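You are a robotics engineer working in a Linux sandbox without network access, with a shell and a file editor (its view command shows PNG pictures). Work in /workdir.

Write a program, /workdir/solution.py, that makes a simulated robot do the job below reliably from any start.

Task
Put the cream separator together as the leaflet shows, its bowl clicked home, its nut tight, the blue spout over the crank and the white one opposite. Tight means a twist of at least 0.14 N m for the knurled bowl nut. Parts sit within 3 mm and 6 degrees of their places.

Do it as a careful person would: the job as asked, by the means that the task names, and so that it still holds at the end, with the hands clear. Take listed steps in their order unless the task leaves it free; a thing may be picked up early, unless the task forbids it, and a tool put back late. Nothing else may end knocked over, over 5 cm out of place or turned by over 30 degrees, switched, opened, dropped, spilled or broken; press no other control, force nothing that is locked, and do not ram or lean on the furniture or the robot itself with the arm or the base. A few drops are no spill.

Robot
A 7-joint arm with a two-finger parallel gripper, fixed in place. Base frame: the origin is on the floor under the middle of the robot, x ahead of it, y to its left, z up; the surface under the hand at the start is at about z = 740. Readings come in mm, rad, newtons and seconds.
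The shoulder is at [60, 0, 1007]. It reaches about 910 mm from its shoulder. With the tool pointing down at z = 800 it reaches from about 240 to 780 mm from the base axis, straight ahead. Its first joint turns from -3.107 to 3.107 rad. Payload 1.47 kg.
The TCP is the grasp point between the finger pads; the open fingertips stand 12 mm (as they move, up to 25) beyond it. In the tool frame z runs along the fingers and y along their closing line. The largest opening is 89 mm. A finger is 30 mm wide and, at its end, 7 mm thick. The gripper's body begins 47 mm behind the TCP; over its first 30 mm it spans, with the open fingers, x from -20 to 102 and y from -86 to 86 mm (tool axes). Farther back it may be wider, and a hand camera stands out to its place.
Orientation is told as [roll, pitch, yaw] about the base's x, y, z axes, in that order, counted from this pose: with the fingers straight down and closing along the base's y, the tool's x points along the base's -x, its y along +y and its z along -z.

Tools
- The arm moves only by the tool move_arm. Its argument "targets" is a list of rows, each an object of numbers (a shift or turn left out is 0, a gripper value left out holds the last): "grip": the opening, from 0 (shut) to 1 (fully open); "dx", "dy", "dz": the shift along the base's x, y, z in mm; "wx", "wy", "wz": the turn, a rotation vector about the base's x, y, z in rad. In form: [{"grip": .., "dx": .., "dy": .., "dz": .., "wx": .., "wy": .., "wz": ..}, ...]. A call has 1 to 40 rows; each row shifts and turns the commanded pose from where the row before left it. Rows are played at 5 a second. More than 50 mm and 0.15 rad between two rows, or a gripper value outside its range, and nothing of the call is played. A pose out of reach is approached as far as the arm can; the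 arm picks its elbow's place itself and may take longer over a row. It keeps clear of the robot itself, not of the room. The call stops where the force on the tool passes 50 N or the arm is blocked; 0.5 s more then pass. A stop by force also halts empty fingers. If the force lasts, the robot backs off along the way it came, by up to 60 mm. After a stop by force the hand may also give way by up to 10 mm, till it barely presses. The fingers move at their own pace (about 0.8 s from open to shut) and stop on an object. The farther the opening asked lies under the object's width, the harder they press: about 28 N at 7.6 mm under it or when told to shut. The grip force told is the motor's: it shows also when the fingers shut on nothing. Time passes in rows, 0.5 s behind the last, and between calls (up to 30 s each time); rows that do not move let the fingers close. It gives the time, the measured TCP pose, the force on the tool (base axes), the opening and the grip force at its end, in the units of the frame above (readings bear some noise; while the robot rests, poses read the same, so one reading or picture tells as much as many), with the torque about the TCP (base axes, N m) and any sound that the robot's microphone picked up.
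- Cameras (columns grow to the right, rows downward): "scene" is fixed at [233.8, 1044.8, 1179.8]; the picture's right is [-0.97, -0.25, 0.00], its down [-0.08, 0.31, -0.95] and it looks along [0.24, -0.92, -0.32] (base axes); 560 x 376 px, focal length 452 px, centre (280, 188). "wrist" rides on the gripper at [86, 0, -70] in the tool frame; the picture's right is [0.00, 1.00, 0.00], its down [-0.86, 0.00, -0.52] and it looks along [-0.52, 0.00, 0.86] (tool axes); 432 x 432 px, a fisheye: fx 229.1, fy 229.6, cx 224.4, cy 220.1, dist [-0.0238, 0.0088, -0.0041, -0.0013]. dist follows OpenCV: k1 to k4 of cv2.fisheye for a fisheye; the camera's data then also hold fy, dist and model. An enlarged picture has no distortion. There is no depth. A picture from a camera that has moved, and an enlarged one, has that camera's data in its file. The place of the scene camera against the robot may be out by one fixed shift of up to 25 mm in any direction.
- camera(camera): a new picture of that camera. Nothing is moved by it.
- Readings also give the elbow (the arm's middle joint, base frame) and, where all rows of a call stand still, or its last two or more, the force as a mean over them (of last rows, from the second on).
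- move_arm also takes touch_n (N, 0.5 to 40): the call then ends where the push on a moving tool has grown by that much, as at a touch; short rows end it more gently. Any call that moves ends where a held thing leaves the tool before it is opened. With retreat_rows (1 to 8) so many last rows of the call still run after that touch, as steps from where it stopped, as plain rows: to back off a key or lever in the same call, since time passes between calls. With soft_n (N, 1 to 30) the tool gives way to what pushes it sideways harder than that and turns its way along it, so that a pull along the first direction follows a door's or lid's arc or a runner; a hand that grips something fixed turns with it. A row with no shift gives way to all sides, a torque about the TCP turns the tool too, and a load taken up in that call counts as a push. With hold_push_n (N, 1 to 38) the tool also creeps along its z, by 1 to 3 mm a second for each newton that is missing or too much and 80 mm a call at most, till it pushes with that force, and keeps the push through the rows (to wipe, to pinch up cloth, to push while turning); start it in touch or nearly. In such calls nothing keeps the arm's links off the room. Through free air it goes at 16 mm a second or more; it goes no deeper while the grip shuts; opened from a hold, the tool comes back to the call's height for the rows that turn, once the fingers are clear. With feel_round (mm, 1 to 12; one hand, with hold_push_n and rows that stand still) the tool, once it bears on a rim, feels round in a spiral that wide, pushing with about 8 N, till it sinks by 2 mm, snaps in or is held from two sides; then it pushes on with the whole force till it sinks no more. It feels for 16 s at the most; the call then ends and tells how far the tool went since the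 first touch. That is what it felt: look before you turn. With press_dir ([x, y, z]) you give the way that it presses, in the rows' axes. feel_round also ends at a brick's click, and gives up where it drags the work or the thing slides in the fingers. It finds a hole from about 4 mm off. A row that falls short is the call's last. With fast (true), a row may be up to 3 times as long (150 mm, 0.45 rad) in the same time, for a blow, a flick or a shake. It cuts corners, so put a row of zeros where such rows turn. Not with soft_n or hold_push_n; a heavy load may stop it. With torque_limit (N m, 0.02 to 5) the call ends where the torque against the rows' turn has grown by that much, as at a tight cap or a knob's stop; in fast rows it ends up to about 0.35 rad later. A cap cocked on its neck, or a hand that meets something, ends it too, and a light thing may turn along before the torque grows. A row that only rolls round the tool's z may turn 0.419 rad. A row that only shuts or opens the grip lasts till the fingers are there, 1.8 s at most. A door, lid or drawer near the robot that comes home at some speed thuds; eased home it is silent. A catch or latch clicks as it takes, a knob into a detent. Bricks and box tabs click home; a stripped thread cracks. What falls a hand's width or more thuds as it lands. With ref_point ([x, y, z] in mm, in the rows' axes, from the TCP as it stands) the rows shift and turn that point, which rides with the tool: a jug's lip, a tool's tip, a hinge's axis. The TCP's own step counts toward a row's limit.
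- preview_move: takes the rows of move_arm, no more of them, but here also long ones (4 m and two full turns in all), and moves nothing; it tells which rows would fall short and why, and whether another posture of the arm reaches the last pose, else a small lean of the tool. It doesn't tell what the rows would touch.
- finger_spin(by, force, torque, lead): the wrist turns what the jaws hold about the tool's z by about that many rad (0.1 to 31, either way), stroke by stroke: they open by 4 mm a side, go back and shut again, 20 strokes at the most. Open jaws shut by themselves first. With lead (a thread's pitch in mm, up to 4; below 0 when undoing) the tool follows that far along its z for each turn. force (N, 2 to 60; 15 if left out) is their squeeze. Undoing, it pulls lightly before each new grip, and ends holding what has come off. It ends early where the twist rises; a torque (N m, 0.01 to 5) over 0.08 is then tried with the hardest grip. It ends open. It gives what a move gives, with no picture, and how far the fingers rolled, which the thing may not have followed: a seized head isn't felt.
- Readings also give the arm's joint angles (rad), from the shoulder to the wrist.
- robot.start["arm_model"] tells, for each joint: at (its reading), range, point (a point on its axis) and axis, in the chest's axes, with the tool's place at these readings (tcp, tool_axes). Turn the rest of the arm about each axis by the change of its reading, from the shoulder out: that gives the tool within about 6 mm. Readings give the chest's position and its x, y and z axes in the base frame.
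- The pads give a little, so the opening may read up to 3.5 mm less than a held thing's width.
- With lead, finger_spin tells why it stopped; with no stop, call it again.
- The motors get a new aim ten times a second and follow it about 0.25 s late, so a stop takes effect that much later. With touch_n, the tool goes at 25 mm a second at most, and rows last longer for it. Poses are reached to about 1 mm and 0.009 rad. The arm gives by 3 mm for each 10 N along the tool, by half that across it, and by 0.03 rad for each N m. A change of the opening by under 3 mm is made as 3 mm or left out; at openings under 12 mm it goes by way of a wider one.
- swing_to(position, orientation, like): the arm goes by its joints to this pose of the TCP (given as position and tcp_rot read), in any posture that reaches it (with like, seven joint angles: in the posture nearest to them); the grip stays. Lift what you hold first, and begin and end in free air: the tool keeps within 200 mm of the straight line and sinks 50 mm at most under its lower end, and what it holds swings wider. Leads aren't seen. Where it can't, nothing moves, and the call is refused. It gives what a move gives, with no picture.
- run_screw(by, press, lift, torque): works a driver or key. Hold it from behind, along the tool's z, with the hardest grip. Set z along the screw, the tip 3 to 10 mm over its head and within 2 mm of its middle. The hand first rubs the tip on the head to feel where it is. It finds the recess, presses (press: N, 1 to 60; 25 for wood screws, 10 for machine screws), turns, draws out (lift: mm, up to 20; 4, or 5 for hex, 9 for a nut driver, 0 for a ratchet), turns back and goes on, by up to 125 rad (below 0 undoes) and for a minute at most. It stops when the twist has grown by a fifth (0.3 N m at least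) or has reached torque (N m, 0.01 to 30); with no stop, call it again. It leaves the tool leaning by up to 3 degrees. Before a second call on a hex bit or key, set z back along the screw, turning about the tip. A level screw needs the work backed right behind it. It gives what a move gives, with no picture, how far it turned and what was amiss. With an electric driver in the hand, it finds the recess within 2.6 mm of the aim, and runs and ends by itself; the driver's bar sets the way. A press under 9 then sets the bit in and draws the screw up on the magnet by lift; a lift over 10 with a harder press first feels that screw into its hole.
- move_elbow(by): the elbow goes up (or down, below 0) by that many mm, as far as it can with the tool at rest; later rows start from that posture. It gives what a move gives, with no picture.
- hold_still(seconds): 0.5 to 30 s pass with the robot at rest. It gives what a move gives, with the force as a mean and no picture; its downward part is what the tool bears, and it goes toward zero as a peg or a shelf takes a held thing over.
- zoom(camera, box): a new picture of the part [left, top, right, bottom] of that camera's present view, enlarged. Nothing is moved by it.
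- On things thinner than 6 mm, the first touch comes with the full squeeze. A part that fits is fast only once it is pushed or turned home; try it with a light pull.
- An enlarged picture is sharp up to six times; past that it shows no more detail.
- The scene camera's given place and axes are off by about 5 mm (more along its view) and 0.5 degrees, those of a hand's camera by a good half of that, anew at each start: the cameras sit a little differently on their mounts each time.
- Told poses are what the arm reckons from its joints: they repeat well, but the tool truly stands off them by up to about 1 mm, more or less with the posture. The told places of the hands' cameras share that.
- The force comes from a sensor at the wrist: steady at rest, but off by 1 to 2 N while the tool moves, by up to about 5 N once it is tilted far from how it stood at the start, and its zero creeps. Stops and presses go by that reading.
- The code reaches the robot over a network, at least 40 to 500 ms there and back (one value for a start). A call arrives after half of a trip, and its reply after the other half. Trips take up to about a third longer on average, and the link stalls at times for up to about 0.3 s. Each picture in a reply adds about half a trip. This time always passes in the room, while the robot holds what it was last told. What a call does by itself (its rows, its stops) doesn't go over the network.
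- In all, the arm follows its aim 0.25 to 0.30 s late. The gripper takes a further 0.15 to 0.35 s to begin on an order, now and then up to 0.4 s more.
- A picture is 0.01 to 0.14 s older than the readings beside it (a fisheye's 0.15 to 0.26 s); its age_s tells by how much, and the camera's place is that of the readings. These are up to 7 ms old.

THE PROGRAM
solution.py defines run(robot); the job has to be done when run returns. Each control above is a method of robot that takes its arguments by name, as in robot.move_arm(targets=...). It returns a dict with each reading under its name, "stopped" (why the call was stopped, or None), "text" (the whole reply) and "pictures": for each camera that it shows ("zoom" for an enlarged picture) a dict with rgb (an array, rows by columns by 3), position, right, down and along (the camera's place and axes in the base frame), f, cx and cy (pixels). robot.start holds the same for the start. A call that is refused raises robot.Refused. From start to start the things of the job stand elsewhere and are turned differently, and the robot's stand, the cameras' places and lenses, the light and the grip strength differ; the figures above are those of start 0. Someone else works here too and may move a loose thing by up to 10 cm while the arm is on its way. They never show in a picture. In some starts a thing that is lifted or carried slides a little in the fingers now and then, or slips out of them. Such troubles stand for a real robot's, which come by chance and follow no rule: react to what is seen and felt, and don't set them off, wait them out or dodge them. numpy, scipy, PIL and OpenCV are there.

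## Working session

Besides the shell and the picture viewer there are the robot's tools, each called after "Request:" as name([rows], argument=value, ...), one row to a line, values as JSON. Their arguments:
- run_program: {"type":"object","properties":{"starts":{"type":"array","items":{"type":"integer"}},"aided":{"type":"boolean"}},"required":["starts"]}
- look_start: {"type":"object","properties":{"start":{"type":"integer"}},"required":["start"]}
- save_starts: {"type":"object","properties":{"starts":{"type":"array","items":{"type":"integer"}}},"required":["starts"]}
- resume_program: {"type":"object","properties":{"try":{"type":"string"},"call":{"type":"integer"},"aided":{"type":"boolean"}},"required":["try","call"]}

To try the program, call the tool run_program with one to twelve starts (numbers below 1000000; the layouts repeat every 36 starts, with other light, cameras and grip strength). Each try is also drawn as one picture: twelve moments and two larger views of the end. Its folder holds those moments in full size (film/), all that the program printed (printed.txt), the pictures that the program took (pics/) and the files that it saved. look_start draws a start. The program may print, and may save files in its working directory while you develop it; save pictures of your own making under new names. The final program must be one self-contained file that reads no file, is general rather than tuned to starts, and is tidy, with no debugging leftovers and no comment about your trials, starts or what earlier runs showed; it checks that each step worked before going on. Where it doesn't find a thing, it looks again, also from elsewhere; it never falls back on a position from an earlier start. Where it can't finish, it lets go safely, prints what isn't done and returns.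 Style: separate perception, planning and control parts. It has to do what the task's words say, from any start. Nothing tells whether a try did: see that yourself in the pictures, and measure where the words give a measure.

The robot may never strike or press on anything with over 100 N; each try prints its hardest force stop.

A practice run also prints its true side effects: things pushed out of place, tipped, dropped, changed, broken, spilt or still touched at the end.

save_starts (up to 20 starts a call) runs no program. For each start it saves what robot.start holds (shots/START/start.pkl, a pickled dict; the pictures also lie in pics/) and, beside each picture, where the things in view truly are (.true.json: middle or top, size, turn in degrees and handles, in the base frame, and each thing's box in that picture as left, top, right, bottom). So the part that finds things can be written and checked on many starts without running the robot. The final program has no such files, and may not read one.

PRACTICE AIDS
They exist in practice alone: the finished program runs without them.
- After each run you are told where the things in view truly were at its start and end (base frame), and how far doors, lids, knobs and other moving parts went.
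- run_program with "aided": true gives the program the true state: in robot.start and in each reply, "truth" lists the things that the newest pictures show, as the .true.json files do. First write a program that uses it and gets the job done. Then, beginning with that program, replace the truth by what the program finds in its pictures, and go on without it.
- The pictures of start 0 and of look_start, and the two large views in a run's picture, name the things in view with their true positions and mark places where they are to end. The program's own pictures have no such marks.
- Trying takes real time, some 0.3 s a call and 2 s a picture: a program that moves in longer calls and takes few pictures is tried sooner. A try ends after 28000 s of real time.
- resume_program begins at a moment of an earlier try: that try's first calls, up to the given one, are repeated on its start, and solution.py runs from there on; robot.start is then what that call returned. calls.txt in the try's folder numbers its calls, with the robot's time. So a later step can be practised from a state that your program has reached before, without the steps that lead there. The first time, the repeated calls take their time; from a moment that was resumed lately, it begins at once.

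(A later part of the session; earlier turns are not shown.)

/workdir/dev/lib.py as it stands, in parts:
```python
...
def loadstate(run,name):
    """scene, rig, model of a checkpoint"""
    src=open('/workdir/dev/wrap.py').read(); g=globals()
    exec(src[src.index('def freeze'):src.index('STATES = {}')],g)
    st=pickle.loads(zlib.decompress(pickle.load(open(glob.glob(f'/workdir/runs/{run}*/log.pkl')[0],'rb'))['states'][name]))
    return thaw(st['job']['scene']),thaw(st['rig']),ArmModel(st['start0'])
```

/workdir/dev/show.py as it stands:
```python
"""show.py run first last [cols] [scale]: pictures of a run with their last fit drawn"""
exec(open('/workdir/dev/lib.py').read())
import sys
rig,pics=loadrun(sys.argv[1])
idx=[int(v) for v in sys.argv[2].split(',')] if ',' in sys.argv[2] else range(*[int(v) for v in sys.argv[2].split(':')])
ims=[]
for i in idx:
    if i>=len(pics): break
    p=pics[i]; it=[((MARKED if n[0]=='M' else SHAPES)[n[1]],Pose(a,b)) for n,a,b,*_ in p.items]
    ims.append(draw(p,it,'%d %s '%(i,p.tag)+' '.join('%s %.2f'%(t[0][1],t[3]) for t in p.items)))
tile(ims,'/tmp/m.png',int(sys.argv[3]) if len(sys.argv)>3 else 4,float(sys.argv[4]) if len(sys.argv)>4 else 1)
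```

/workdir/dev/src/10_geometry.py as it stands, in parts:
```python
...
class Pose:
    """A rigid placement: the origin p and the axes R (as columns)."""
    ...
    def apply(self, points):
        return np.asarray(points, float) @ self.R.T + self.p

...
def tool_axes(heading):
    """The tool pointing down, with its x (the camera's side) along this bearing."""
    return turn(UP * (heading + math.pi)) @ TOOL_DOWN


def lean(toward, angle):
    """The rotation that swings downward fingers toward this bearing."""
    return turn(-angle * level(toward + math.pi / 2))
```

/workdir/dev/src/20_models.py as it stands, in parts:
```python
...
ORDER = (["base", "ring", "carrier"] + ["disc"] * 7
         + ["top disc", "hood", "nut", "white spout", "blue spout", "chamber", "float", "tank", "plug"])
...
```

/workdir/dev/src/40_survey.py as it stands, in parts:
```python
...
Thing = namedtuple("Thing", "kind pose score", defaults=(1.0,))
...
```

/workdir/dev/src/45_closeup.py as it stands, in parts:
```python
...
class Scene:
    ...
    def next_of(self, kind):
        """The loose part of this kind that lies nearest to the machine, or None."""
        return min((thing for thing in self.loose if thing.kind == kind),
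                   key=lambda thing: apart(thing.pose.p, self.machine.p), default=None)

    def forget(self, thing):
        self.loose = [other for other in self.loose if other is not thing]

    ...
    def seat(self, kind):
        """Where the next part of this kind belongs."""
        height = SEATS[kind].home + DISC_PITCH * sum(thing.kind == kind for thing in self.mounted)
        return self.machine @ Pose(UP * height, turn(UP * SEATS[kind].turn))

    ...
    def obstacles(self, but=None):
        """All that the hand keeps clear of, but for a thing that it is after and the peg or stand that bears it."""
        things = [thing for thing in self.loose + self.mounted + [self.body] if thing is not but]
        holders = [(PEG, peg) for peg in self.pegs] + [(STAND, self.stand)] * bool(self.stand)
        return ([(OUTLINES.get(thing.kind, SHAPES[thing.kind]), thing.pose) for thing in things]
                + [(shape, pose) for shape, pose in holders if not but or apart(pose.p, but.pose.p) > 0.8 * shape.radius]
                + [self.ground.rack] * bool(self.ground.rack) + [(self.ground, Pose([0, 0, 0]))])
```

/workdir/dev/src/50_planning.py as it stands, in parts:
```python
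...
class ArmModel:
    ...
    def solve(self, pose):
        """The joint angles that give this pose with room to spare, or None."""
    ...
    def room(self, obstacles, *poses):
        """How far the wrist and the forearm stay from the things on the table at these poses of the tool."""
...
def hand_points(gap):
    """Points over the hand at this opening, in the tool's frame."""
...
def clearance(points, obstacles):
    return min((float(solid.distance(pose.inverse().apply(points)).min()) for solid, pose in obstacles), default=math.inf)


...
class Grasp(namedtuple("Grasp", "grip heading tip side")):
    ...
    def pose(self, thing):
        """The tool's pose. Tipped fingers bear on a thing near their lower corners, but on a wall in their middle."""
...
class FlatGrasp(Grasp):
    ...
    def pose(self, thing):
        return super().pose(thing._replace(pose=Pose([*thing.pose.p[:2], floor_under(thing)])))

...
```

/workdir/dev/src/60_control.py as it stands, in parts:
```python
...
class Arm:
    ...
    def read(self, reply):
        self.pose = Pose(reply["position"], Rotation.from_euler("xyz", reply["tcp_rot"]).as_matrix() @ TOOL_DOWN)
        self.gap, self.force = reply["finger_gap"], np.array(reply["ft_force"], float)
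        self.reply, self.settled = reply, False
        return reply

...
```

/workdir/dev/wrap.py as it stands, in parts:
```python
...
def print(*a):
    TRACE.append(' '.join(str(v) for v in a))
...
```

```bash
cd /workdir; cat dev/src/30_vision.py; cat dev/build.py; cat dev/stress.py
```

```text
# ======================================================================== perception: pictures and fits

MOUNT = Pose([86.0, 0.0, -70.0], Rotation.from_matrix(
    np.array([[0, 1, 0], [-0.8555, 0, -0.5178], [-0.5178, 0, 0.8555]]).T).as_matrix())


def finger_reach(gap):
    """How far the fingertips stand beyond the TCP; they swing forward as they shut."""
    return math.sqrt(55.0 ** 2 - (gap / 2 - 9.0) ** 2) - 30.0


def sample(image, uv, method=cv2.INTER_LINEAR):
    flat = np.clip(uv.reshape(-1, 2), -9, 9999)
    block = np.zeros((len(flat) // 256 + 1, 256, 2), np.float32)
    block.reshape(-1, 2)[:len(flat)] = flat
    values = cv2.remap(image, block, None, method, borderMode=cv2.BORDER_REPLICATE)
    return values.reshape(-1, *image.shape[2:])[:len(flat)].reshape(uv.shape[:-1] + image.shape[2:])


def ramp(values, low, high):
    return np.clip((values - low) / (high - low), 0, 1)


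class Rig:
    """What is known of the wrist camera: the fixed offset of its told poses from the arm's,
    how it really sits on its mount, and how the table's wood looks to it."""

    def __init__(self):
        self.offset = np.zeros(6)
        self.seat = Pose([0, 0, 0])
        self.woods = []

    def mount_pose(self, told):
        return Pose(told.p - self.offset[:3], turn(-self.offset[3:]) @ told.R)


class Picture:
    """An undistorted picture of the wrist camera (whose x is right, y down and z along)."""

    def __init__(self, data, rig, tool, gap):
        self.rgb, self.rig, self.gap = np.asarray(data["rgb"]), rig, gap
        self.f, self.centre = data["f"], np.array([data["cx"], data["cy"]]) - 0.5
        axes = np.array([data["right"], data["down"], data["along"]], float).T
        self.told = Pose(data["position"], Rotation.from_matrix(axes).as_matrix())
        expected = tool @ MOUNT
        self.offset = np.r_[self.told.p - expected.p, turn_vector(self.told.R @ expected.R.T)]
        self.place()
        self.tone = cv2.GaussianBlur(np.sqrt(self.rgb.astype(np.float32) + 8), (0, 0), 0.9)
        self.cache, self.heeded = {}, np.ones(self.rgb.shape[:2], np.float32)

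    def without(self, outlines):
        """A copy in which no edge or colour is heeded where it shows one of these things (each a set of points)."""
        other = copy.copy(self)
        other.cache, other.heeded = {}, self.heeded.copy()
        for points in outlines:
            if self.shows(points).any():
                hull = cv2.convexHull(np.int32(np.clip(self.project(points), -9999, 9999)))
                cv2.fillConvexPoly(other.heeded, hull, 0)
        other.heeded = cv2.erode(other.heeded, np.ones((9, 9)))
        return other

    def place(self):
        """Sets the camera's and the tool's pose by the rig's present calibration."""
        mount = self.rig.mount_pose(self.told)
        self.camera, self.tool = mount @ self.rig.seat, mount @ MOUNT.inverse()

    def project(self, points, camera=None):
        camera = camera or self.camera
        local = (points - camera.p) @ camera.R
        return self.centre + self.f * local[..., :2] / np.maximum(local[..., 2:], 1e-3)

    def normals(self, points, tangents):
        along = unit(self.project(points + 0.1 * tangents) - self.project(points))
        return np.stack([-along[..., 1], along[..., 0]], -1)

    def scale(self, point):
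        """Pixels for each mm at this place."""
        return self.f / max((point - self.camera.p) @ self.camera.axis, 1.0)

    def finger_depths(self):
        """For each pixel, how far along the view a finger is met."""
        if "fingers" not in self.cache:
            rows, columns = np.mgrid[:self.rgb.shape[0]:2, :self.rgb.shape[1]:2]
            camera = self.tool.inverse() @ self.camera
            rays = np.dstack([(np.dstack([columns, rows]) - self.centre) / self.f, np.ones(rows.shape)]) @ camera.R.T
            tip, half, depths = finger_reach(self.gap), self.gap / 2, np.full(rows.shape, 1e4, np.float32)
            for side in (-1, 1):
                for outer, end in ((half + 9, tip + 0.5), (half + 24, tip - 30)):
                    a = (np.array([-16, side * (half - 0.3), -60]) - camera.p) / (rays + 1e-9)
                    b = (np.array([16, side * outer, end]) - camera.p) / (rays + 1e-9)
                    enter = np.minimum(a, b).max(-1)
                    depths = np.where(enter < np.maximum(a, b).min(-1), np.minimum(enter, depths), depths)
            depths = cv2.resize(cv2.erode(depths.astype(np.float32), np.ones((2, 2))), self.rgb.shape[1::-1],
                                interpolation=cv2.INTER_NEAREST)
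            self.cache["fingers"] = np.pad(depths[4:-4, 4:-4], 4)
        return self.cache["fingers"]

    def shows(self, points):
        """Which points lie inside the picture and not behind a finger."""
        depth = (points - self.camera.p) @ self.camera.axis
        return (depth > 10) & (depth < sample(self.finger_depths(), self.project(points), cv2.INTER_NEAREST))

    def probe(self, image, points, shifts):
        """An image's values at the points (columns) under each of the shifts (rows), and which are in view."""
        own, moved = np.float32((points - self.camera.p) @ self.camera.R), np.float32(shifts @ self.camera.R)
        x, y, depth = (np.add.outer(moved[:, k], own[:, k]) for k in range(3))
        scale = np.float32(self.f) / np.maximum(depth, np.float32(10))
        u, v = x * scale + np.float32(self.centre[0]), y * scale + np.float32(self.centre[1])
        seen = (depth > 10) & (depth < cv2.remap(self.finger_depths(), u, v, cv2.INTER_NEAREST))
        return cv2.remap(image, u, v, cv2.INTER_LINEAR), seen

    def grain(self, blur):
        """Where thin edges lie and how they run (as cos and sin of twice their normal's angle)."""
        blur = round(max(blur, 1.0) * 2) / 2
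        if "edges" not in self.cache:
            gx, gy = cv2.Sobel(self.tone, -1, 1, 0) / 8, cv2.Sobel(self.tone, -1, 0, 1) / 8
            field = np.dstack([(gx * gx - gy * gy).sum(2), (2 * gx * gy).sum(2)])
            power = np.linalg.norm(field, axis=2) + 1e-9
            ridge = (power / cv2.dilate(power, np.ones((3, 3)))) ** 2
            self.cache["edges"] = field * (self.heeded * ridge / (power + 0.15 ** 2))[..., None]
        if blur not in self.cache:
            self.cache[blur] = cv2.GaussianBlur(self.cache["edges"], (0, 0), blur) * (1.6 * blur)
        return self.cache[blur]

    def tints(self):
        """Each pixel's log ratios red/green and blue/green, and its log brightness."""
        if "tints" not in self.cache:
            light = np.log(cv2.GaussianBlur(self.rgb.astype(np.float32), (0, 0), 1.0) + 6)
            self.cache["tints"] = np.dstack([light[..., 0] - light[..., 1], light[..., 2] - light[..., 1],
                                             light.max(2)])
        return self.cache["tints"]

    def colour(self, name):
        """How well each pixel goes with a named colour (0 to 1), judged against the table's wood."""
        if name not in self.cache:
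            red, blue, light = np.moveaxis(self.tints() - np.median(self.rig.woods, axis=0), 2, 0)
            neutral = ramp(blue - red, 0.08, 0.2) * ramp(blue - red, 1.0, 0.75)
            rules = {
                "steel": lambda: neutral * ramp(light, -1.9, -1.5),
                "white": lambda: neutral * ramp(light, -0.35, -0.1),
                "black": lambda: ramp(light, -0.7, -1.1) * ramp(blue - red, -0.2, 0.0),
                "blue": lambda: ramp(blue - red, 0.7, 1.0),
                "brass": lambda: ramp(blue, -0.35, -0.6) * ramp(red + 0.8 * blue, 0.2, 0.0),
                "amber": lambda: ramp(blue - red, -0.35, -0.6),
                "orange": lambda: ramp(red, 0.3, 0.5) * ramp(blue, -0.05, -0.2) * ramp(red + 0.8 * blue, -0.1, 0.1),
                "red": lambda: ramp(red, 0.2, 0.4) * ramp(blue, -0.15, 0.05),
                "wood": lambda: ramp(blue - red, 0.2, 0.1) * ramp(np.abs(red + 0.8 * blue), 0.2, 0.1),
            }
            self.cache[name] = np.float32(self.heeded * rules[name]())
        return self.cache[name]

    def nearest_edges(self, points, tangents, spread):
        """For each model point: the likeliest edge point across it, the normal, and how clear that edge is."""
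        uv, normal = self.project(points), self.normals(points, tangents)
        along = normal[:, ::-1] * [1, -1]
        steps = np.arange(-int(2.5 * spread + 3), int(2.5 * spread + 3) + 1)
        line = uv[:, None] + steps[:, None] * normal[:, None]
        tone = sum(sample(self.tone, line + k * along[:, None]) for k in (-2, 0, 2)) / 3
        slope = np.linalg.norm(tone[:, 2:] - tone[:, :-2], axis=2) / 2
        middle = slope[:, 1:-1]
        worth = ((middle >= slope[:, :-2]) & (middle > slope[:, 2:])) * middle / (middle + 0.15)
        worth = worth * np.exp(-0.5 * (steps[2:-2] / spread) ** 2)
        best = worth.argmax(1)
        a, b, c = (slope[np.arange(len(best)), best + k] for k in range(3))
        offset = steps[best + 2] + np.clip(0.5 * (a - c) / np.minimum(a - 2 * b + c, -1e-6), -0.5, 0.5)
        return uv + offset[:, None] * normal, normal, (worth.max(1) > 0) * b ** 2 / (b ** 2 + 0.1 ** 2)


def edge_model(shape, pose, picture, step):
    """The edges of a part at this pose that its own body does not hide, in the base frame."""
    points, tangents = shape.edges(pose.inverse().apply(picture.camera.p), step)
    return pose.apply(points), tangents @ pose.R.T


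def match(shape, pose, shifts, pictures, tolerance):
    """For each shift of the pose: how well the part's edges and its colours agree with the pictures,
    and how many pictures' worth of it is in view."""
    edge, colour, edge_count, colour_count = np.zeros((4, len(shifts)))
    for picture in pictures:
        if not picture.shows(pose.apply([0, 0, shape.height / 2]) + shifts).any() and len(pictures) > 1:
            continue
        points, tangents = edge_model(shape, pose, picture, max(3.0, 2.5 * tolerance))
        if len(points) < 10:
            continue
        nx, ny = np.float32(picture.normals(points, tangents).T)
        grain, seen = picture.probe(picture.grain(tolerance * picture.scale(pose.p)), points, shifts)
        agreement = np.clip(grain[..., 0] * (nx * nx - ny * ny) + grain[..., 1] * 2 * nx * ny, -1, 1)
        edge += (agreement * seen).mean(1)
        edge_count += seen.mean(1)
        patches = shape.surface() if is_fallen(pose) else shape.patches(pose.inverse().apply(picture.camera.p))
        for name, spots in patches.items():
            likeness, seen = picture.probe(picture.colour(name), pose.apply(spots), shifts)
            colour += (likeness * seen).mean(1) / len(patches)
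            colour_count += seen.mean(1) / len(patches)
    colour = np.where(colour_count > 0.05, colour / np.maximum(colour_count, 0.05), 0.5)
    return edge / np.maximum(edge_count, 0.8), colour, edge_count


def contrast(shape, pose, pictures):
    """How much more the colour of a plain part shows just inside its outline than just outside it."""
    step, count = 0.0, 0.0
    for picture in pictures:
        if picture.shows(pose.apply([[0, 0, 0], [0, 0, shape.height]])).any():
            points, _ = shape.edges(pose.inverse().apply(picture.camera.p), 3.0)
            sides = np.array([pose.apply(points * [scale, scale, 1]) for scale in (0.75, 1.25)])
            inside, outside = sample(picture.colour(max(filter(None, shape.colours))), picture.project(sides))
            share = picture.shows(sides).all(0) / max(len(points), 1)
            step, count = step + (inside - outside) @ share, count + share.sum()
    return step / max(count, 0.8)


def square(reach, step):
    """Horizontal shifts on a grid."""
    line = np.arange(-reach, reach + step / 2, step)
    return np.stack(np.meshgrid(line, line, [0.0]), -1).reshape(-1, 3)


def best_shift(shape, pose, shifts, pictures, tolerance):
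    """The best of the shifted poses, and its score."""
    edge, colour, _ = match(shape, pose, shifts, pictures, tolerance)
    score = edge * (0.25 + 0.75 * colour)
    return pose.shifted(shifts[score.argmax()]), float(score.max())


def solve_edges(residuals, weights, x, slack, scale):
    """One robust step for parameters x that are expected within their slack of zero."""
    free = np.flatnonzero(slack)
    r = residuals(x)
    jacobian = np.array([(residuals(x + np.eye(len(x))[k] * slack[k] * 1e-3) - r) * 1e3 for k in free]).T
    step = np.zeros(len(free))
    for _ in range(6):
        w = weights / (1 + ((r + jacobian @ step) / scale) ** 2) / (2 * scale) ** 2
        step = -np.linalg.solve(jacobian.T @ (jacobian * w[:, None]) + np.eye(len(free)),
                                jacobian.T @ (w * r) + x[free] / slack[free])
    x = x.copy()
    x[free] += step * slack[free]
    return x


def observe(shape, pose, picture, spread):
    """Model points (in the part's frame) with the picture's edges that are nearest to them."""
    points, tangents = edge_model(shape, pose, picture, 1.5)
    seen = picture.shows(points)
    points, tangents = points[seen], tangents[seen]
    return (pose.inverse().apply(points),) + picture.nearest_edges(points, tangents, spread)


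def fit(shape, pose, pictures, slack, reach=1.5):
    """Refines a pose on the pictures' edges. Slack holds how far it may be off (three shifts, three turns about
    its own axes); reach is how far edges are looked for. Gives the pose and the share of the edges that were found."""
    slack, pivot = np.array(slack, float), pose.apply([0, 0, shape.height / 2])

    def moved(x):
        rotation = turn(pose.R @ x[3:])
        return Pose(pivot + x[:3] + rotation @ (pose.p - pivot), rotation @ pose.R)

    def residuals(x):
        at = moved(x)
        return np.concatenate([((picture.project(at.apply(local)) - found) * normal).sum(1)
                               for picture, (local, found, normal, _) in zip(pictures, seen)])

    x = np.zeros(6)
    widest = max(reach * np.median([picture.scale(pivot) for picture in pictures]), 2.0)
    for spread in np.geomspace(widest, 1.5, 5):
        seen = [observe(shape, moved(x), picture, spread) for picture in pictures]
        weights = np.concatenate([entry[3] for entry in seen])
        if len(weights) < 20:
            return pose, 0.0
        x = solve_edges(residuals, weights, x, slack, 0.5 * spread)
    return moved(x), float(np.mean(weights * np.exp(-0.5 * (residuals(x) / 1.3) ** 2)))


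def calibrate(rig, shape, pose, pictures):
    """Finds how the camera sits on its mount from pictures of one upright thing, taken from several sides.
    Gives that thing's pose and the share of its edges that were found."""
    rig.offset = np.mean([picture.offset for picture in pictures], axis=0)
    mounts = [rig.mount_pose(picture.told) for picture in pictures]
    slack = np.r_[20, 20, 0, 3, 3, 3, [0.005] * 3, [0.12] * (3 * len(pictures))]

    def cameras(x):
        seat = Pose(x[3:6], turn(x[6:9]))
        return [(mount @ seat).shifted(x[9 + 3 * k:12 + 3 * k]) for k, mount in enumerate(mounts)]

    def residuals(x):
        return np.concatenate([((picture.project(pose.apply(local) + x[:3], camera) - found) * normal).sum(1)
                               for picture, camera, (local, found, normal, _) in zip(pictures, cameras(x), seen)])

    x = np.zeros(len(slack))
    seen = []
    for picture in pictures:
        picture.place()
        starts = [best_shift(shape, pose.shifted(UP * rise), square(16, 1.0), [picture], 0.7)[0]
                  for rise in range(-15, 16, 3)]
        alone, _ = max((fit(shape, start, [picture], [5, 5, 5, 0, 0, 0]) for start in starts), key=lambda entry: entry[1])
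        seen.append(observe(shape, alone, picture, 1.5))
    for spread in (12, 4, 2, 1.5, 1.5):
        weights = np.concatenate([entry[3] for entry in seen])
        x = solve_edges(residuals, weights, x, slack, 0.5 * spread)
        if spread < 4:
            for picture, camera in zip(pictures, cameras(x)):
                picture.camera = camera
            seen = [observe(shape, pose.shifted(x[:3]), picture, spread) for picture in pictures]
    weights = np.concatenate([entry[3] for entry in seen])
    rig.seat = Pose(x[3:6], turn(x[6:9]))
    return pose.shifted(x[:3]), float(np.mean(weights * np.exp(-0.5 * (residuals(x) / 1.3) ** 2)))

"""build.py final | build.py dev exp.py [run checkpoint]"""
import sys,glob,pickle,base64,zlib
src=''.join(open(f).read() for f in sorted(glob.glob('/workdir/dev/src/*.py')))
if sys.argv[1]=='dev':
    res=None
    if len(sys.argv)>3:
        z=pickle.load(open(f'/workdir/runs/{sys.argv[3]}/log.pkl','rb'))['states'][sys.argv[4]]
        res=base64.b64encode(z).decode(); print('resume at call',pickle.loads(zlib.decompress(z))['n'])
    src+=open('/workdir/dev/wrap.py').read()+f'\nRESUME={res!r}\n'+open(sys.argv[2]).read()
compile(src,'solution.py','exec')
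open('/workdir/solution.py','w').write(src)
def experiment(job):
    rng = np.random.default_rng(int(np.abs(job.arm.pose.p).sum() * 10))
    done = set()
    def plan(kind):
        if kind in done: return None
        done.add(kind)
        return rng.uniform(15, 450) if rng.random() < 0.4 else None
    FAULT['plan'] = plan
    full(job)
```

```bash
cd /workdir; cat > /tmp/t1.py <<'E'
exec(open('/workdir/dev/lib.py').read())
scene,rig,model=loadstate('067_start55','17')
print(scene.machine.p, [(t.kind,t.pose.p) for t in scene.loose], len(scene.mounted))
while len(scene.mounted)<18:
    k=ORDER[len(scene.mounted)]; scene.mounted.append(Thing(k,scene.seat(k))); scene.forget(scene.next_of(k))
obs=scene.obstacles()[:-1]
R=lean(5.56,0.9)@tool_axes(5.56)
R=lean(5.56,-0.9)@tool_axes(5.56)
for tip in (0.9,-0.9):
  R=lean(5.56,tip)@tool_axes(5.56)
  for z in range(1110,780,-30):
    P=Pose([660,95.6,z],R)
    print(tip,z,'hand %.0f arm %.0f'%(clearance(P.apply(hand_points(23.6)),obs),model.room(obs,P)),model.solve(P))
E
python3 /tmp/t1.py; sed -n 1,20p runs/070*/trace.txt; cat dev/wrap.py
```

```text
[579.82  -0.38 740.  ] [('plug', array([637., 165., 752.]))] 18
0.9 1110 hand 37 arm 185 [ 0.39  0.12  0.    1.76 -0.96  1.03  1.54]
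0.9 1080 hand 22 arm 164 [ 0.39  0.14  0.    1.81 -1.    0.98  1.61]
0.9 1050 hand 12 arm 144 [ 0.38  0.16  0.    1.86 -1.04  0.94  1.68]
0.9 1020 hand -1 arm 126 [ 0.37  0.19  0.    1.9  -1.09  0.91  1.75]
0.9 990 hand 0 arm 108 [ 0.37  0.22  0.    1.93 -1.14  0.87  1.82]
0.9 960 hand 5 arm 91 [ 0.36  0.27  0.    1.95 -1.19  0.84  1.9 ]
0.9 930 hand 14 arm 76 [ 0.36  0.31  0.    1.96 -1.24  0.82  1.97]
0.9 900 hand 3 arm 62 [ 0.36  0.37  0.    1.97 -1.3   0.8   2.05]
0.9 870 hand -3 arm 53 [ 0.35  0.43  0.    1.97 -1.35  0.78  2.12]
0.9 840 hand 1 arm 50 [ 0.35  0.49  0.    1.96 -1.41  0.77  2.2 ]
0.9 810 hand 2 arm 55 [ 0.35  0.56  0.    1.94 -1.46  0.76  2.27]
-0.9 1110 hand 38 arm 401 None
-0.9 1080 hand 22 arm 401 None
-0.9 1050 hand 8 arm 401 None
-0.9 1020 hand -1 arm 401 None
-0.9 990 hand -2 arm 401 None
-0.9 960 hand 3 arm 401 None
-0.9 930 hand 12 arm 401 None
-0.9 900 hand 15 arm 401 None
-0.9 870 hand 16 arm 401 None
-0.9 840 hand 16 arm 401 None
-0.9 810 hand 17 arm 401 None
! LOST plug [ 635.4  164.3 1062.9] [] call 634
 #635 move_ {'d': [0.0, 0.0, 11.3]} t1160 [635.2, 164.2, 1073.9] F [0.3, -0.3, -0.1] T [0.04, 0.04, -0.02] gap 0.0 22.5 
 #636 move_ {'d': [-56.1, -16.0, 33.8]} t1162 [578.7, 148.2, 1108.6] F [0.2, 0.0, 0.7] T [0.0, 0.0, -0.01] gap 0.0 22.7 
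 #637 swing {} t1164 [550.1, 88.4, 1133.0] F [0.2, 0.6, 0.8] T [-0.09, 0.06, -0.04] gap 0.0 22.5 
 #638 move_ {'d': [0.0, 0.0, 0.0], 'g': 88.8} t1166 [550.6, 88.8, 1133.2] F [0.6, 1.0, 0.6] T [-0.14, 0.11, -0.06] gap 88.7 0.1 mean force: [0.61, 0.71, 0.52]
 #639 picture 0
 #640 swing {} t1168 [523.0, 184.5, 1134.4] F [0.7, 0.3, 0.5] T [-0.05, 0.12, -0.01] gap 88.7 0.0 
 #641 picture 1
SURVEY {'plug': 1} -> plug [618 132   2] t81 0.37
===== 18 plug
GRASP plug FallenGrasp heading 5.56 (out 0.23) tip 0.90 side -1
 #642 swing {} t1179 [660.1, 95.6, 1112.7] F [-0.2, 2.0, 0.3] T [-0.16, 0.01, -0.16] gap 88.7 0.1 
 #643 move_ {'d': [0.0, 0.0, 0.0], 'g': 23.6} t1180 [659.9, 95.6, 1113.6] F [-0.3, 1.6, -0.1] T [-0.15, -0.03, -0.12] gap 23.5 0.1 mean force: [-0.08, 1.86, 0.06]
 #644 move_ {'d': [0.0, 0.0, -264.9]} t1183 [660.1, 95.7, 849.1] F [0.0, 2.1, 0.1] T [-0.19, 0.01, -0.18] gap 23.5 0.0 heard: thud
 #645 picture 2
SEE plug [621.33 131.78 733.35] tilt 82.7 yaw 38.8 moved [ 3.01 -0.16 -8.88] share 0.60
GRASP plug None
! LOST plug [621.33 131.78 733.35] ['set_on', 'pick_up', 'hover_over', 'go_over'] call 645
 #646 move_ {'d': [0.0, 0.0, 264.9]} t1188 [659.8, 95.2, 1113.8] F [0.0, 1.8, 0.2] T [-0.15, 0.01, -0.16] gap 23.5 0.3 
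 #647 swing {} t1191 [533.2, 61.8, 1133.7] F [0.7, 0.7, 0.8] T [-0.1, 0.14, -0.04] gap 23.5 0.0 


# ---------------------------------------------------------------- dev wrapper
import pickle, base64, zlib, traceback
np.set_printoptions(precision=2, suppress=True, linewidth=200)
LOG = []
TRACE = []
_print = print
def print(*a):
    TRACE.append(' '.join(str(v) for v in a))
TAG = ['']
FAULT = dict(job=None, left=None, plan=lambda kind: None)
_shut_on = Handler.shut_on
def _shut(self, thing):
    _shut_on(self, thing); FAULT['left'] = FAULT['plan'](thing.kind) if apart(thing.pose.p, self.scene.machine.p) > 30 else None
Handler.shut_on = _shut
class Traced:
    def __init__(s, robot, n0=0):
        s._r = robot; s.start = robot.start; s.Refused = robot.Refused; s.n = n0
    def __getattr__(s, name):
        f = getattr(s._r, name)
        def call(**kw):
            s.n += 1
            fire = False
            if name == 'move_arm' and FAULT['job'] and FAULT['job'].hand and FAULT['job'].hand.held and FAULT['left'] is not None:
                rows = kw['targets']
                for k, row in enumerate(rows):
                    FAULT['left'] -= np.linalg.norm([row.get(c, 0) for c in ('dx', 'dy', 'dz')])
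                    if FAULT['left'] < 0:
                        g = (FAULT['job'].arm.gap + 9) / 88.8
                        kw = dict(targets=rows[:k] + [dict(r_, grip=g) for r_ in rows[k:k + 2]] + [dict(dz=0.0)] * 2); fire = True; FAULT['left'] = None
                        break
            if name == 'swing_to' and FAULT['job'] and FAULT['job'].hand and FAULT['job'].hand.held and FAULT['left'] is not None:
                way = np.array(kw['position']) - FAULT['job'].arm.aim.p; length = np.linalg.norm(way)
                if FAULT['left'] < length - 40:
                    row = dict(zip(('dx', 'dy', 'dz'), (way / length * 35).tolist())); g = (FAULT['job'].arm.gap + 9) / 88.8
                    kw = dict(targets=[row] * max(0, int(FAULT['left'] / 35) - 1) + [dict(row, grip=g)] * 2 + [dict(dz=0.0)] * 2); fire = True; FAULT['left'] = None
                else: FAULT['left'] = max(1, FAULT['left'] - length)
            r = (s._r.move_arm if fire else f)(**kw)
            if fire:
                s.n += 1; r = dict(s._r.move_arm(targets=[dict(grip=0.0), dict(dz=0.0)]), stopped='the held thing left the tool')
                print('! INJECTED', FAULT['job'].hand.held.kind, r['position'])
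            if name in ('zoom', 'camera'):
                return r
            if 'position' in r:
                o = {k: (np.round(v, 2).tolist() if not isinstance(v, bool) else v) for k, v in kw.items() if k not in ('targets', 'like', 'position', 'orientation')}
                if 'targets' in kw:
                    d = np.sum([[t.get(k, 0) for k in ('dx', 'dy', 'dz')] for t in kw['targets']], 0); o['d'] = np.round(d, 1).tolist()
                    if 'grip' in kw['targets'][0]: o['g'] = round(kw['targets'][0]['grip'] * 88.8, 1)
                extra = [l for l in r['text'].split('\n') if not any(l.startswith(k) for k in ('time', 'position', 'tcp_rot', 'ft_force', 'torque:', 'finger_gap', 'grasp_force', 'joint', 'elbow', 'chest'))]
                if 'leant' in r['text']: print('! LEANT call', s.n)
                print(' #%d' % s.n, name[:5], o, 't%.0f' % r['time'], r['position'], 'F', r['ft_force'], 'T', r['torque'], 'gap', r['finger_gap'], r['grasp_force'], ' | '.join(extra).replace("the force on the tool changed by as much as was asked; the commanded pose now lies on the row's line, as far along as the tool got", 'TOUCH')[:400])
            return r
        return call
_zoom = Eye.zoom
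def _logged(self, middle, half):
    p = _zoom(self, middle, half)
    LOG.append(dict(n=self.robot.n, tag=TAG[0], jpg=cv2.imencode('.jpg', p.rgb, [cv2.IMWRITE_JPEG_QUALITY, 97, cv2.IMWRITE_JPEG_SAMPLING_FACTOR, cv2.IMWRITE_JPEG_SAMPLING_FACTOR_444])[1], f=p.f, centre=p.centre, told=(p.told.p, p.told.R), tool=(self.arm.pose.p, self.arm.pose.R), gap=p.gap))
    p.entry = LOG[-1]
    print(' #%d picture %d' % (self.robot.n, len(LOG) - 1))
    return p
Eye.zoom = _logged
def desc(p): return '%s tilt %.1f yaw %.1f' % (p.p, math.degrees(p.tilt), math.degrees(bearing(p.R[:, 0])))
def _note(pics, kind, pose, share, was):
    for p in pics:
        if hasattr(p, 'entry'): p.entry['items'] = [(('M' if kind in MARKED else 'S', kind), pose.p, pose.R, share, was.p, was.R)]
_locate, _lheld, _lmach, _lring, _rib, _survey, _plan_grasp, _calibrate = locate, locate_held, locate_on_machine, locate_tipped_ring, rib_bearing, survey, plan_grasp, calibrate
def locate(thing, pictures):
    r = _locate(thing, pictures); _note(pictures, r.kind, r.pose, r.score, thing.pose)
    print('SEE', r.kind, desc(r.pose), 'moved', r.pose.p - thing.pose.p, 'share %.2f' % r.score); return r
def locate_tipped_ring(thing, pictures):
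    r = _lring(thing, pictures); _note(pictures, r.kind, r.pose, r.score, thing.pose)
    print('TIPPED', desc(r.pose), 'moved', r.pose.p - thing.pose.p, 'share %.2f' % r.score); return r
def locate_held(held, picture):
    r = _lheld(held, picture); _note([picture], r.kind, picture.tool @ r.pose, r.score, picture.tool @ held.pose)
    d, w = r.pose.p - held.pose.p, turn_vector(r.pose.R @ held.pose.R.T) * 57.3
    print('! SLID' if (np.linalg.norm(d) > 2.5 or np.linalg.norm(w) > 3) else 'HELD', r.kind, 'd', d, 'w', w, 'share %.2f' % r.score, 'world', desc(picture.tool @ r.pose)); return r
def locate_on_machine(kind, seat, pictures):
    r = _lmach(kind, seat, pictures); _note(pictures, kind, r.pose, r.score, seat)
    print('ON' if is_home(r, seat) and is_clear(r) else '! OFF', kind, desc(seat.inverse() @ r.pose), 'share %.2f' % r.score); return r
def rib_bearing(ring, picture):
    r = _rib(ring, picture); print('RIB %.0f' % math.degrees(r)); return r
def survey(pictures, ground, wanted, *a):
    r = _survey(pictures, ground, wanted, *a)
    print('SURVEY', dict(wanted), '->', '; '.join('%s %s t%.0f %.2f' % (t.kind, np.round(t.pose.p - [0, 0, 740]).astype(int), math.degrees(t.pose.tilt), t.score) for t in r)); return r
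def plan_grasp(model, thing, *a):
    r = _plan_grasp(model, thing, *a); print('GRASP', thing.kind, r and '%s heading %.2f (out %.2f) tip %.2f side %d' % (type(r).__name__, r.heading, model.outward(thing.pose.p), r.tip, r.side)); return r
def calibrate(rig, *a):
    r = _calibrate(rig, *a); print('CALIBRATED', r[0].p, '%.2f' % r[1], rig.seat.p, turn_vector(rig.seat.R) * 1000); return r
_recover = Job.recover
def _rec(self, kind, seat, lost):
    print('! LOST', kind, lost.place, [f.name for f in traceback.extract_tb(lost.__traceback__)][1:], 'call', self.arm.robot.n); return _recover(self, kind, seat, lost)
Job.recover = _rec
def full(job, stop=None):
    if job.scene is None:
        job.get_ready(); checkpoint(job, 'ready')
        if job.scene.missing(): print('! missing', dict(job.scene.missing()))
    for k, kind in list(enumerate(ORDER))[len(job.scene.mounted):stop]:
        TAG[0] = kind; print('=====', k, kind); job.mount(kind); checkpoint(job, str(k))
    if stop is None: job.stand_clear()
    print('! done')
def freeze(o):
    if isinstance(o, Pose): return ('Pose', o.p, o.R)
    if isinstance(o, Thing): return ('Thing', [freeze(v) for v in o])
    if isinstance(o, (Block, Ground, Rig, Scene)): return ('Obj', type(o).__name__, {k: freeze(v) for k, v in o.__dict__.items() if k != 'places'})
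    if o is STAND: return ('STAND',)
    if isinstance(o, list): return ('list', [freeze(v) for v in o])
    if isinstance(o, tuple): return ('tuple', [freeze(v) for v in o])
    return ('raw', o)
def thaw(t):
    if t[0] == 'Pose': return Pose(t[1], t[2])
    if t[0] == 'Thing': return Thing(*[thaw(v) for v in t[1]])
    if t[0] == 'Obj':
        o = object.__new__(globals()[t[1]]); o.__dict__.update({k: thaw(v) for k, v in t[2].items()})
        if t[1] == 'Scene':
            o.__dict__.setdefault('mistakes', []); o.ground.__dict__.setdefault('edge', o.machine.p[0] - 250)
            if 'pegs' not in o.__dict__:
                board, at = o.ground.rack = o.rack
                o.pegs = [Pose([*v.pose.p[:2], TABLE_Z]) for v in o.loose if v.kind in ('disc', 'top disc', 'plug') and abs(v.pose.p[2] - TABLE_Z - REST_HEIGHT[v.kind]) < 3]
                o.stand = o.stand and o.stand[1]
        if t[1] == 'Ground':
            o.__dict__.setdefault('inland', np.full((500, 290), 99, np.float32)); o.__dict__.setdefault('rack', None)
            x, y = np.meshgrid(*(o.CORNER[k] + o.STEP * np.arange(n) for k, n in enumerate((290, 500)))); o.places = np.dstack([x, y, np.full(x.shape, TABLE_Z)])
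        return o
    if t[0] == 'STAND': return STAND
    if t[0] == 'list': return [thaw(v) for v in t[1]]
    if t[0] == 'tuple': return tuple(thaw(v) for v in t[1])
    return t[1]
STATES = {}
def checkpoint(job, name):
    job.arm.read(job.arm.robot.hold_still(seconds=0.5))
    st = {k: freeze(v) for k, v in job.__dict__.items() if k not in ('arm', 'eye', 'model', 'hand')}
    STATES[name] = zlib.compress(pickle.dumps(dict(job=st, rig=freeze(job.eye.rig), aim=freeze(job.arm.aim), n=job.arm.robot.n, start0=START0)))
    print('== checkpoint', name, 'call', job.arm.robot.n)
def make_job(robot):
    global START0
    if RESUME is None:
        w = robot.start['pictures']['wrist']
        START0 = {'arm_model': robot.start['arm_model'], 'chest position': robot.start['chest position'], 'pictures': {'wrist': {**{k: w[k] for k in ('f', 'fy', 'cx', 'cy', 'dist')}, 'rgb': np.zeros((432, 432, 3), np.uint8)}}}
        return Job(Traced(robot))
    st = pickle.loads(zlib.decompress(base64.b64decode(RESUME))); START0 = st['start0']
    t = Traced(robot, st['n']); t.start = {**robot.start, **START0}
    job = Job(t)
    job.__dict__.update({k: thaw(v) for k, v in st['job'].items()}); job.eye.rig = thaw(st['rig']); job.arm.aim = thaw(st['aim'])
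    job.hand = Handler(job.arm, job.eye, job.scene)
    return job
def run(robot):
    job = FAULT['job'] = make_job(robot)
    try:
        experiment(job)
    except Exception:
        print(traceback.format_exc()); print('! FAILED', TAG[0], traceback.format_exc().strip().split('\n')[-1], 'call', job.arm.robot.n)
    open('trace.txt', 'w').write('\n'.join(TRACE) + '\n')
    _print('\n'.join(l[:200] for l in TRACE if l.startswith('!')))
    pickle.dump(dict(log=LOG, states=STATES, rig=freeze(job.eye.rig)), open('log.pkl', 'wb'))
```

```bash
cd /workdir; grep -v "^ #.*\(swing\|move_\)" runs/070*/trace.txt | cut -c1-190 | sed -n 8,150p
```

```text
SEE plug [621.33 131.78 733.35] tilt 82.7 yaw 38.8 moved [ 3.01 -0.16 -8.88] share 0.60
GRASP plug None
! LOST plug [621.33 131.78 733.35] ['set_on', 'pick_up', 'hover_over', 'go_over'] call 645
 #649 picture 3
 #651 picture 4
SURVEY {'plug': 1} -> plug [619 132   4] t83 0.26
GRASP plug FallenGrasp heading 5.55 (out 0.23) tip 0.90 side -1
 #655 picture 5
SEE plug [621.03 131.69 733.95] tilt 82.8 yaw 38.8 moved [  2.02  -0.69 -10.  ] share 0.62
GRASP plug None
! LOST plug [621.03 131.69 733.95] ['set_on', 'pick_up', 'hover_over', 'go_over'] call 655
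 #659 picture 6
 #661 picture 7
 #663 picture 8
 #665 picture 9
 #667 picture 10
 #669 picture 11
 #671 picture 12
 #673 picture 13
 #675 picture 14
 #677 picture 15
 #679 picture 16
 #681 picture 17
SURVEY {'plug': 1} -> plug [697  59   5] t74 0.22
 #683 picture 18
 #685 picture 19
 #687 picture 20
 #689 picture 21
 #691 picture 22
 #693 picture 23
 #696 picture 24
 #700 picture 25
 #704 picture 26
 #708 picture 27
 #712 picture 28
SURVEY {'plug': 1} -> plug [690  70  17] t91 0.21
GRASP plug FallenGrasp heading -0.71 (out 0.11) tip 0.72 side 1
 #717 picture 29
SEE plug [698.34  63.   746.61] tilt 88.2 yaw 46.7 moved [  8.63  -7.26 -10.  ] share 0.97
GRASP plug FallenGrasp heading -0.72 (out 0.10) tip 0.72 side 1
 #721 picture 30
SEE plug [698.14  63.02 743.39] tilt 85.7 yaw 43.7 moved [-0.21  0.02 -3.22] share 0.96
 #724 picture 31
SEE plug [702.53  59.15 747.43] tilt 88.5 yaw 47.1 moved [ 4.4  -3.87  4.05] share 0.89
! LOST plug [698.14  63.02 743.39] ['set_on', 'pick_up', 'reach_round'] call 725
 #729 picture 32
 #731 picture 33
 #733 picture 34
 #735 picture 35
 #737 picture 36
 #739 picture 37
 #741 picture 38
 #743 picture 39
 #745 picture 40
 #747 picture 41
 #749 picture 42
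 #751 picture 43
SURVEY {} -> 
GRASP plug FallenGrasp heading -0.72 (out 0.09) tip 0.90 side 1
 #755 picture 44
SEE plug [701.97  60.25 747.07] tilt 86.8 yaw 45.2 moved [-0.56  1.11 -0.37] share 0.97
 #758 picture 45
SEE plug [702.62  59.23 744.99] tilt 86.3 yaw 44.9 moved [ 0.65 -1.02 -2.08] share 0.86
 #762 picture 46
! SLID plug d [-13.04  -0.55 -15.03] w [-0.7  -4.35  0.49] share 0.83 world [688.44  71.86 804.43] tilt 82.0 yaw 39.2
 #767 hold_ {'seconds': 0.5} t1427 [454.6, 63.1, 1124.5] F [-0.6, 1.4, -0.6] T [-0.12, -0.04, -0.08] gap 11.9 27.6 mean force: [-0.48, 1.54, -0.31]
! LOST plug [ 508.33 -360.98  745.63] ['set_on', 'lower_onto', 'target_on'] call 773
 #777 picture 47
 #779 picture 48
 #781 picture 49
 #783 picture 50
 #785 picture 51
 #787 picture 52
 #789 picture 53
 #791 picture 54
 #793 picture 55
 #795 picture 56
 #797 picture 57
 #799 picture 58
SURVEY {'plug': 1} -> plug [ 437 -304    3] t83 0.44
GRASP plug FallenGrasp heading 5.60 (out -0.68) tip -0.45 side -1
 #804 picture 59
SEE plug [ 438.02 -304.38  737.84] tilt 82.9 yaw 43.3 moved [ 1.23 -0.14 -4.81] share 0.94
GRASP plug FallenGrasp heading 5.60 (out -0.68) tip -0.45 side -1
 #810 picture 60
SEE plug [ 437.79 -304.7   739.2 ] tilt 83.5 yaw 43.9 moved [-0.23 -0.33  1.36] share 0.94
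 #813 picture 61
SEE plug [ 441.77 -307.25  736.26] tilt 79.7 yaw 40.1 moved [ 3.99 -2.55 -2.94] share 0.88
! LOST plug [ 437.79 -304.7   739.2 ] ['set_on', 'pick_up', 'reach_round'] call 814
 #820 picture 62
 #822 picture 63
 #824 picture 64
 #826 picture 65
 #828 picture 66
 #830 picture 67
 #832 picture 68
 #834 picture 69
 #836 picture 70
 #838 picture 71
 #840 picture 72
 #842 picture 73
SURVEY {} -> 
GRASP plug FallenGrasp heading 5.60 (out -0.68) tip 0.18 side -1
 #846 picture 74
SEE plug [ 438.07 -304.62  739.28] tilt 84.1 yaw 44.6 moved [-3.71  2.63  3.03] share 0.95
 #849 picture 75
SEE plug [ 438.42 -304.78  739.27] tilt 83.1 yaw 43.6 moved [ 0.35 -0.16 -0.02] share 0.82
 #853 picture 76
HELD plug d [ 0.02  0.21 -0.22] w [ 0.    0.42 -0.01] share 0.85 world [ 439.11 -305.41  799.37] tilt 82.5 yaw 43.1
! LOST plug [ 475.96 -379.51  745.65] ['set_on', 'lower_onto', 'target_on'] call 860
 #864 picture 77
 #866 picture 78
 #868 picture 79
 #870 picture 80
 #872 picture 81
 #874 picture 82
 #876 picture 83
 #878 picture 84
 #880 picture 85
 #882 picture 86
 #884 picture 87
 #886 picture 88
SURVEY {'plug': 1} -> plug [ 476 -382    9] t90 0.38
GRASP plug FallenGrasp heading -1.41 (out -0.74) tip 0.99 side 1
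 #890 picture 89
SEE plug [ 476.69 -380.63  734.41] tilt 85.1 yaw 7.5 moved [  0.48   1.33 -14.41] share 0.93
GRASP plug None
! LOST plug [ 476.69 -380.63  734.41] ['set_on', 'pick_up', 'hover_over', 'go_over'] call 890
 #894 picture 90
 #896 picture 91
 #898 picture 92
 #900 picture 93
 #902 picture 94
 #904 picture 95
 #906 picture 96
 #908 picture 97
 #910 picture 98
 #912 picture 99
 #914 picture 100
 #916 picture 101
SURVEY {'plug': 1} -> plug [ 462 -291   13] t95 0.28
GRASP plug FallenGrasp heading 4.86 (out -0.63) tip -0.09 side -1
 #920 picture 102
```

```bash
cd /workdir; grep -n -A16 "#752" runs/070*/trace.txt | cut -c1-200; python3 dev/show.py 070_start55 29,31,44,45,46,59,61,76,89 3 0.8
```

```text
140: #752 swing {} t1400 [660.8, 96.0, 1113.7] F [-0.6, 1.5, 0.6] T [-0.11, 0.0, -0.1] gap 88.7 0.1 
141- #753 move_ {'d': [0.0, 0.0, 0.0], 'g': 23.6} t1402 [660.9, 95.8, 1113.8] F [-0.4, 1.7, 0.5] T [-0.14, 0.02, -0.12] gap 23.5 0.1 mean force: [-0.45, 1.63, 0.4]
142- #754 move_ {'d': [0.0, 0.0, -269.1]} t1404 [661.2, 95.9, 844.2] F [-0.5, 1.7, 0.7] T [-0.12, 0.02, -0.12] gap 23.5 0.1 
143- #755 picture 44
144-SEE plug [701.97  60.25 747.07] tilt 86.8 yaw 45.2 moved [-0.56  1.11 -0.37] share 0.97
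145- #756 move_ {'d': [-0.5, 1.1, -42.1]} t1406 [660.4, 96.3, 802.3] F [-0.3, 1.5, 0.5] T [-0.11, 0.02, -0.11] gap 23.5 0.0 
146- #757 move_ {'touch_n': 4, 'd': [0.0, 0.0, -32.9]} t1409 [660.4, 96.5, 769.1] F [-0.6, 1.6, 0.5] T [-0.12, -0.01, -0.1] gap 23.5 0.1 
147- #758 picture 45
148-SEE plug [702.62  59.23 744.99] tilt 86.3 yaw 44.9 moved [ 0.65 -1.02 -2.08] share 0.86
149- #759 move_ {'d': [0.0, 0.0, 0.0], 'g': 0.0} t1411 [660.5, 96.5, 769.5] F [-0.4, 1.9, 0.4] T [-0.16, -0.02, -0.11] gap 11.9 28.1 mean force: [-0.39, 1.81, 0.47]
150- #760 move_ {'touch_n': 15, 'd': [0.0, 0.0, 25.0]} t1413 [660.5, 95.9, 794.4] F [-0.8, 1.6, -0.5] T [-0.13, -0.04, -0.09] gap 11.9 27.9 
151- #761 move_ {'d': [0.0, 0.0, 35.0]} t1414 [660.4, 96.5, 829.7] F [-0.8, 1.4, -0.3] T [-0.1, -0.04, -0.06] gap 11.9 27.5 
152- #762 picture 46
153-! SLID plug d [-13.04  -0.55 -15.03] w [-0.7  -4.35  0.49] share 0.83 world [688.44  71.86 804.43] tilt 82.0 yaw 39.2
154- #763 move_ {'touch_n': 12, 'd': [0.0, 0.0, 120.0]} t1420 [660.7, 96.0, 949.5] F [-0.7, 1.8, -0.1] T [-0.13, -0.01, -0.1] gap 11.9 27.8 
155- #764 move_ {'d': [0.0, 0.0, 175.4]} t1424 [660.6, 96.2, 1124.6] F [-0.4, 1.4, -0.3] T [-0.09, 0.01, -0.1] gap 11.9 27.8 
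156- #765 move_ {'d': [-205.6, -32.9, 0.0]} t1426 [454.2, 63.2, 1124.6] F [-0.3, 1.5, -0.3] T [-0.11, 0.01, -0.1] gap 11.9 28.7 
```

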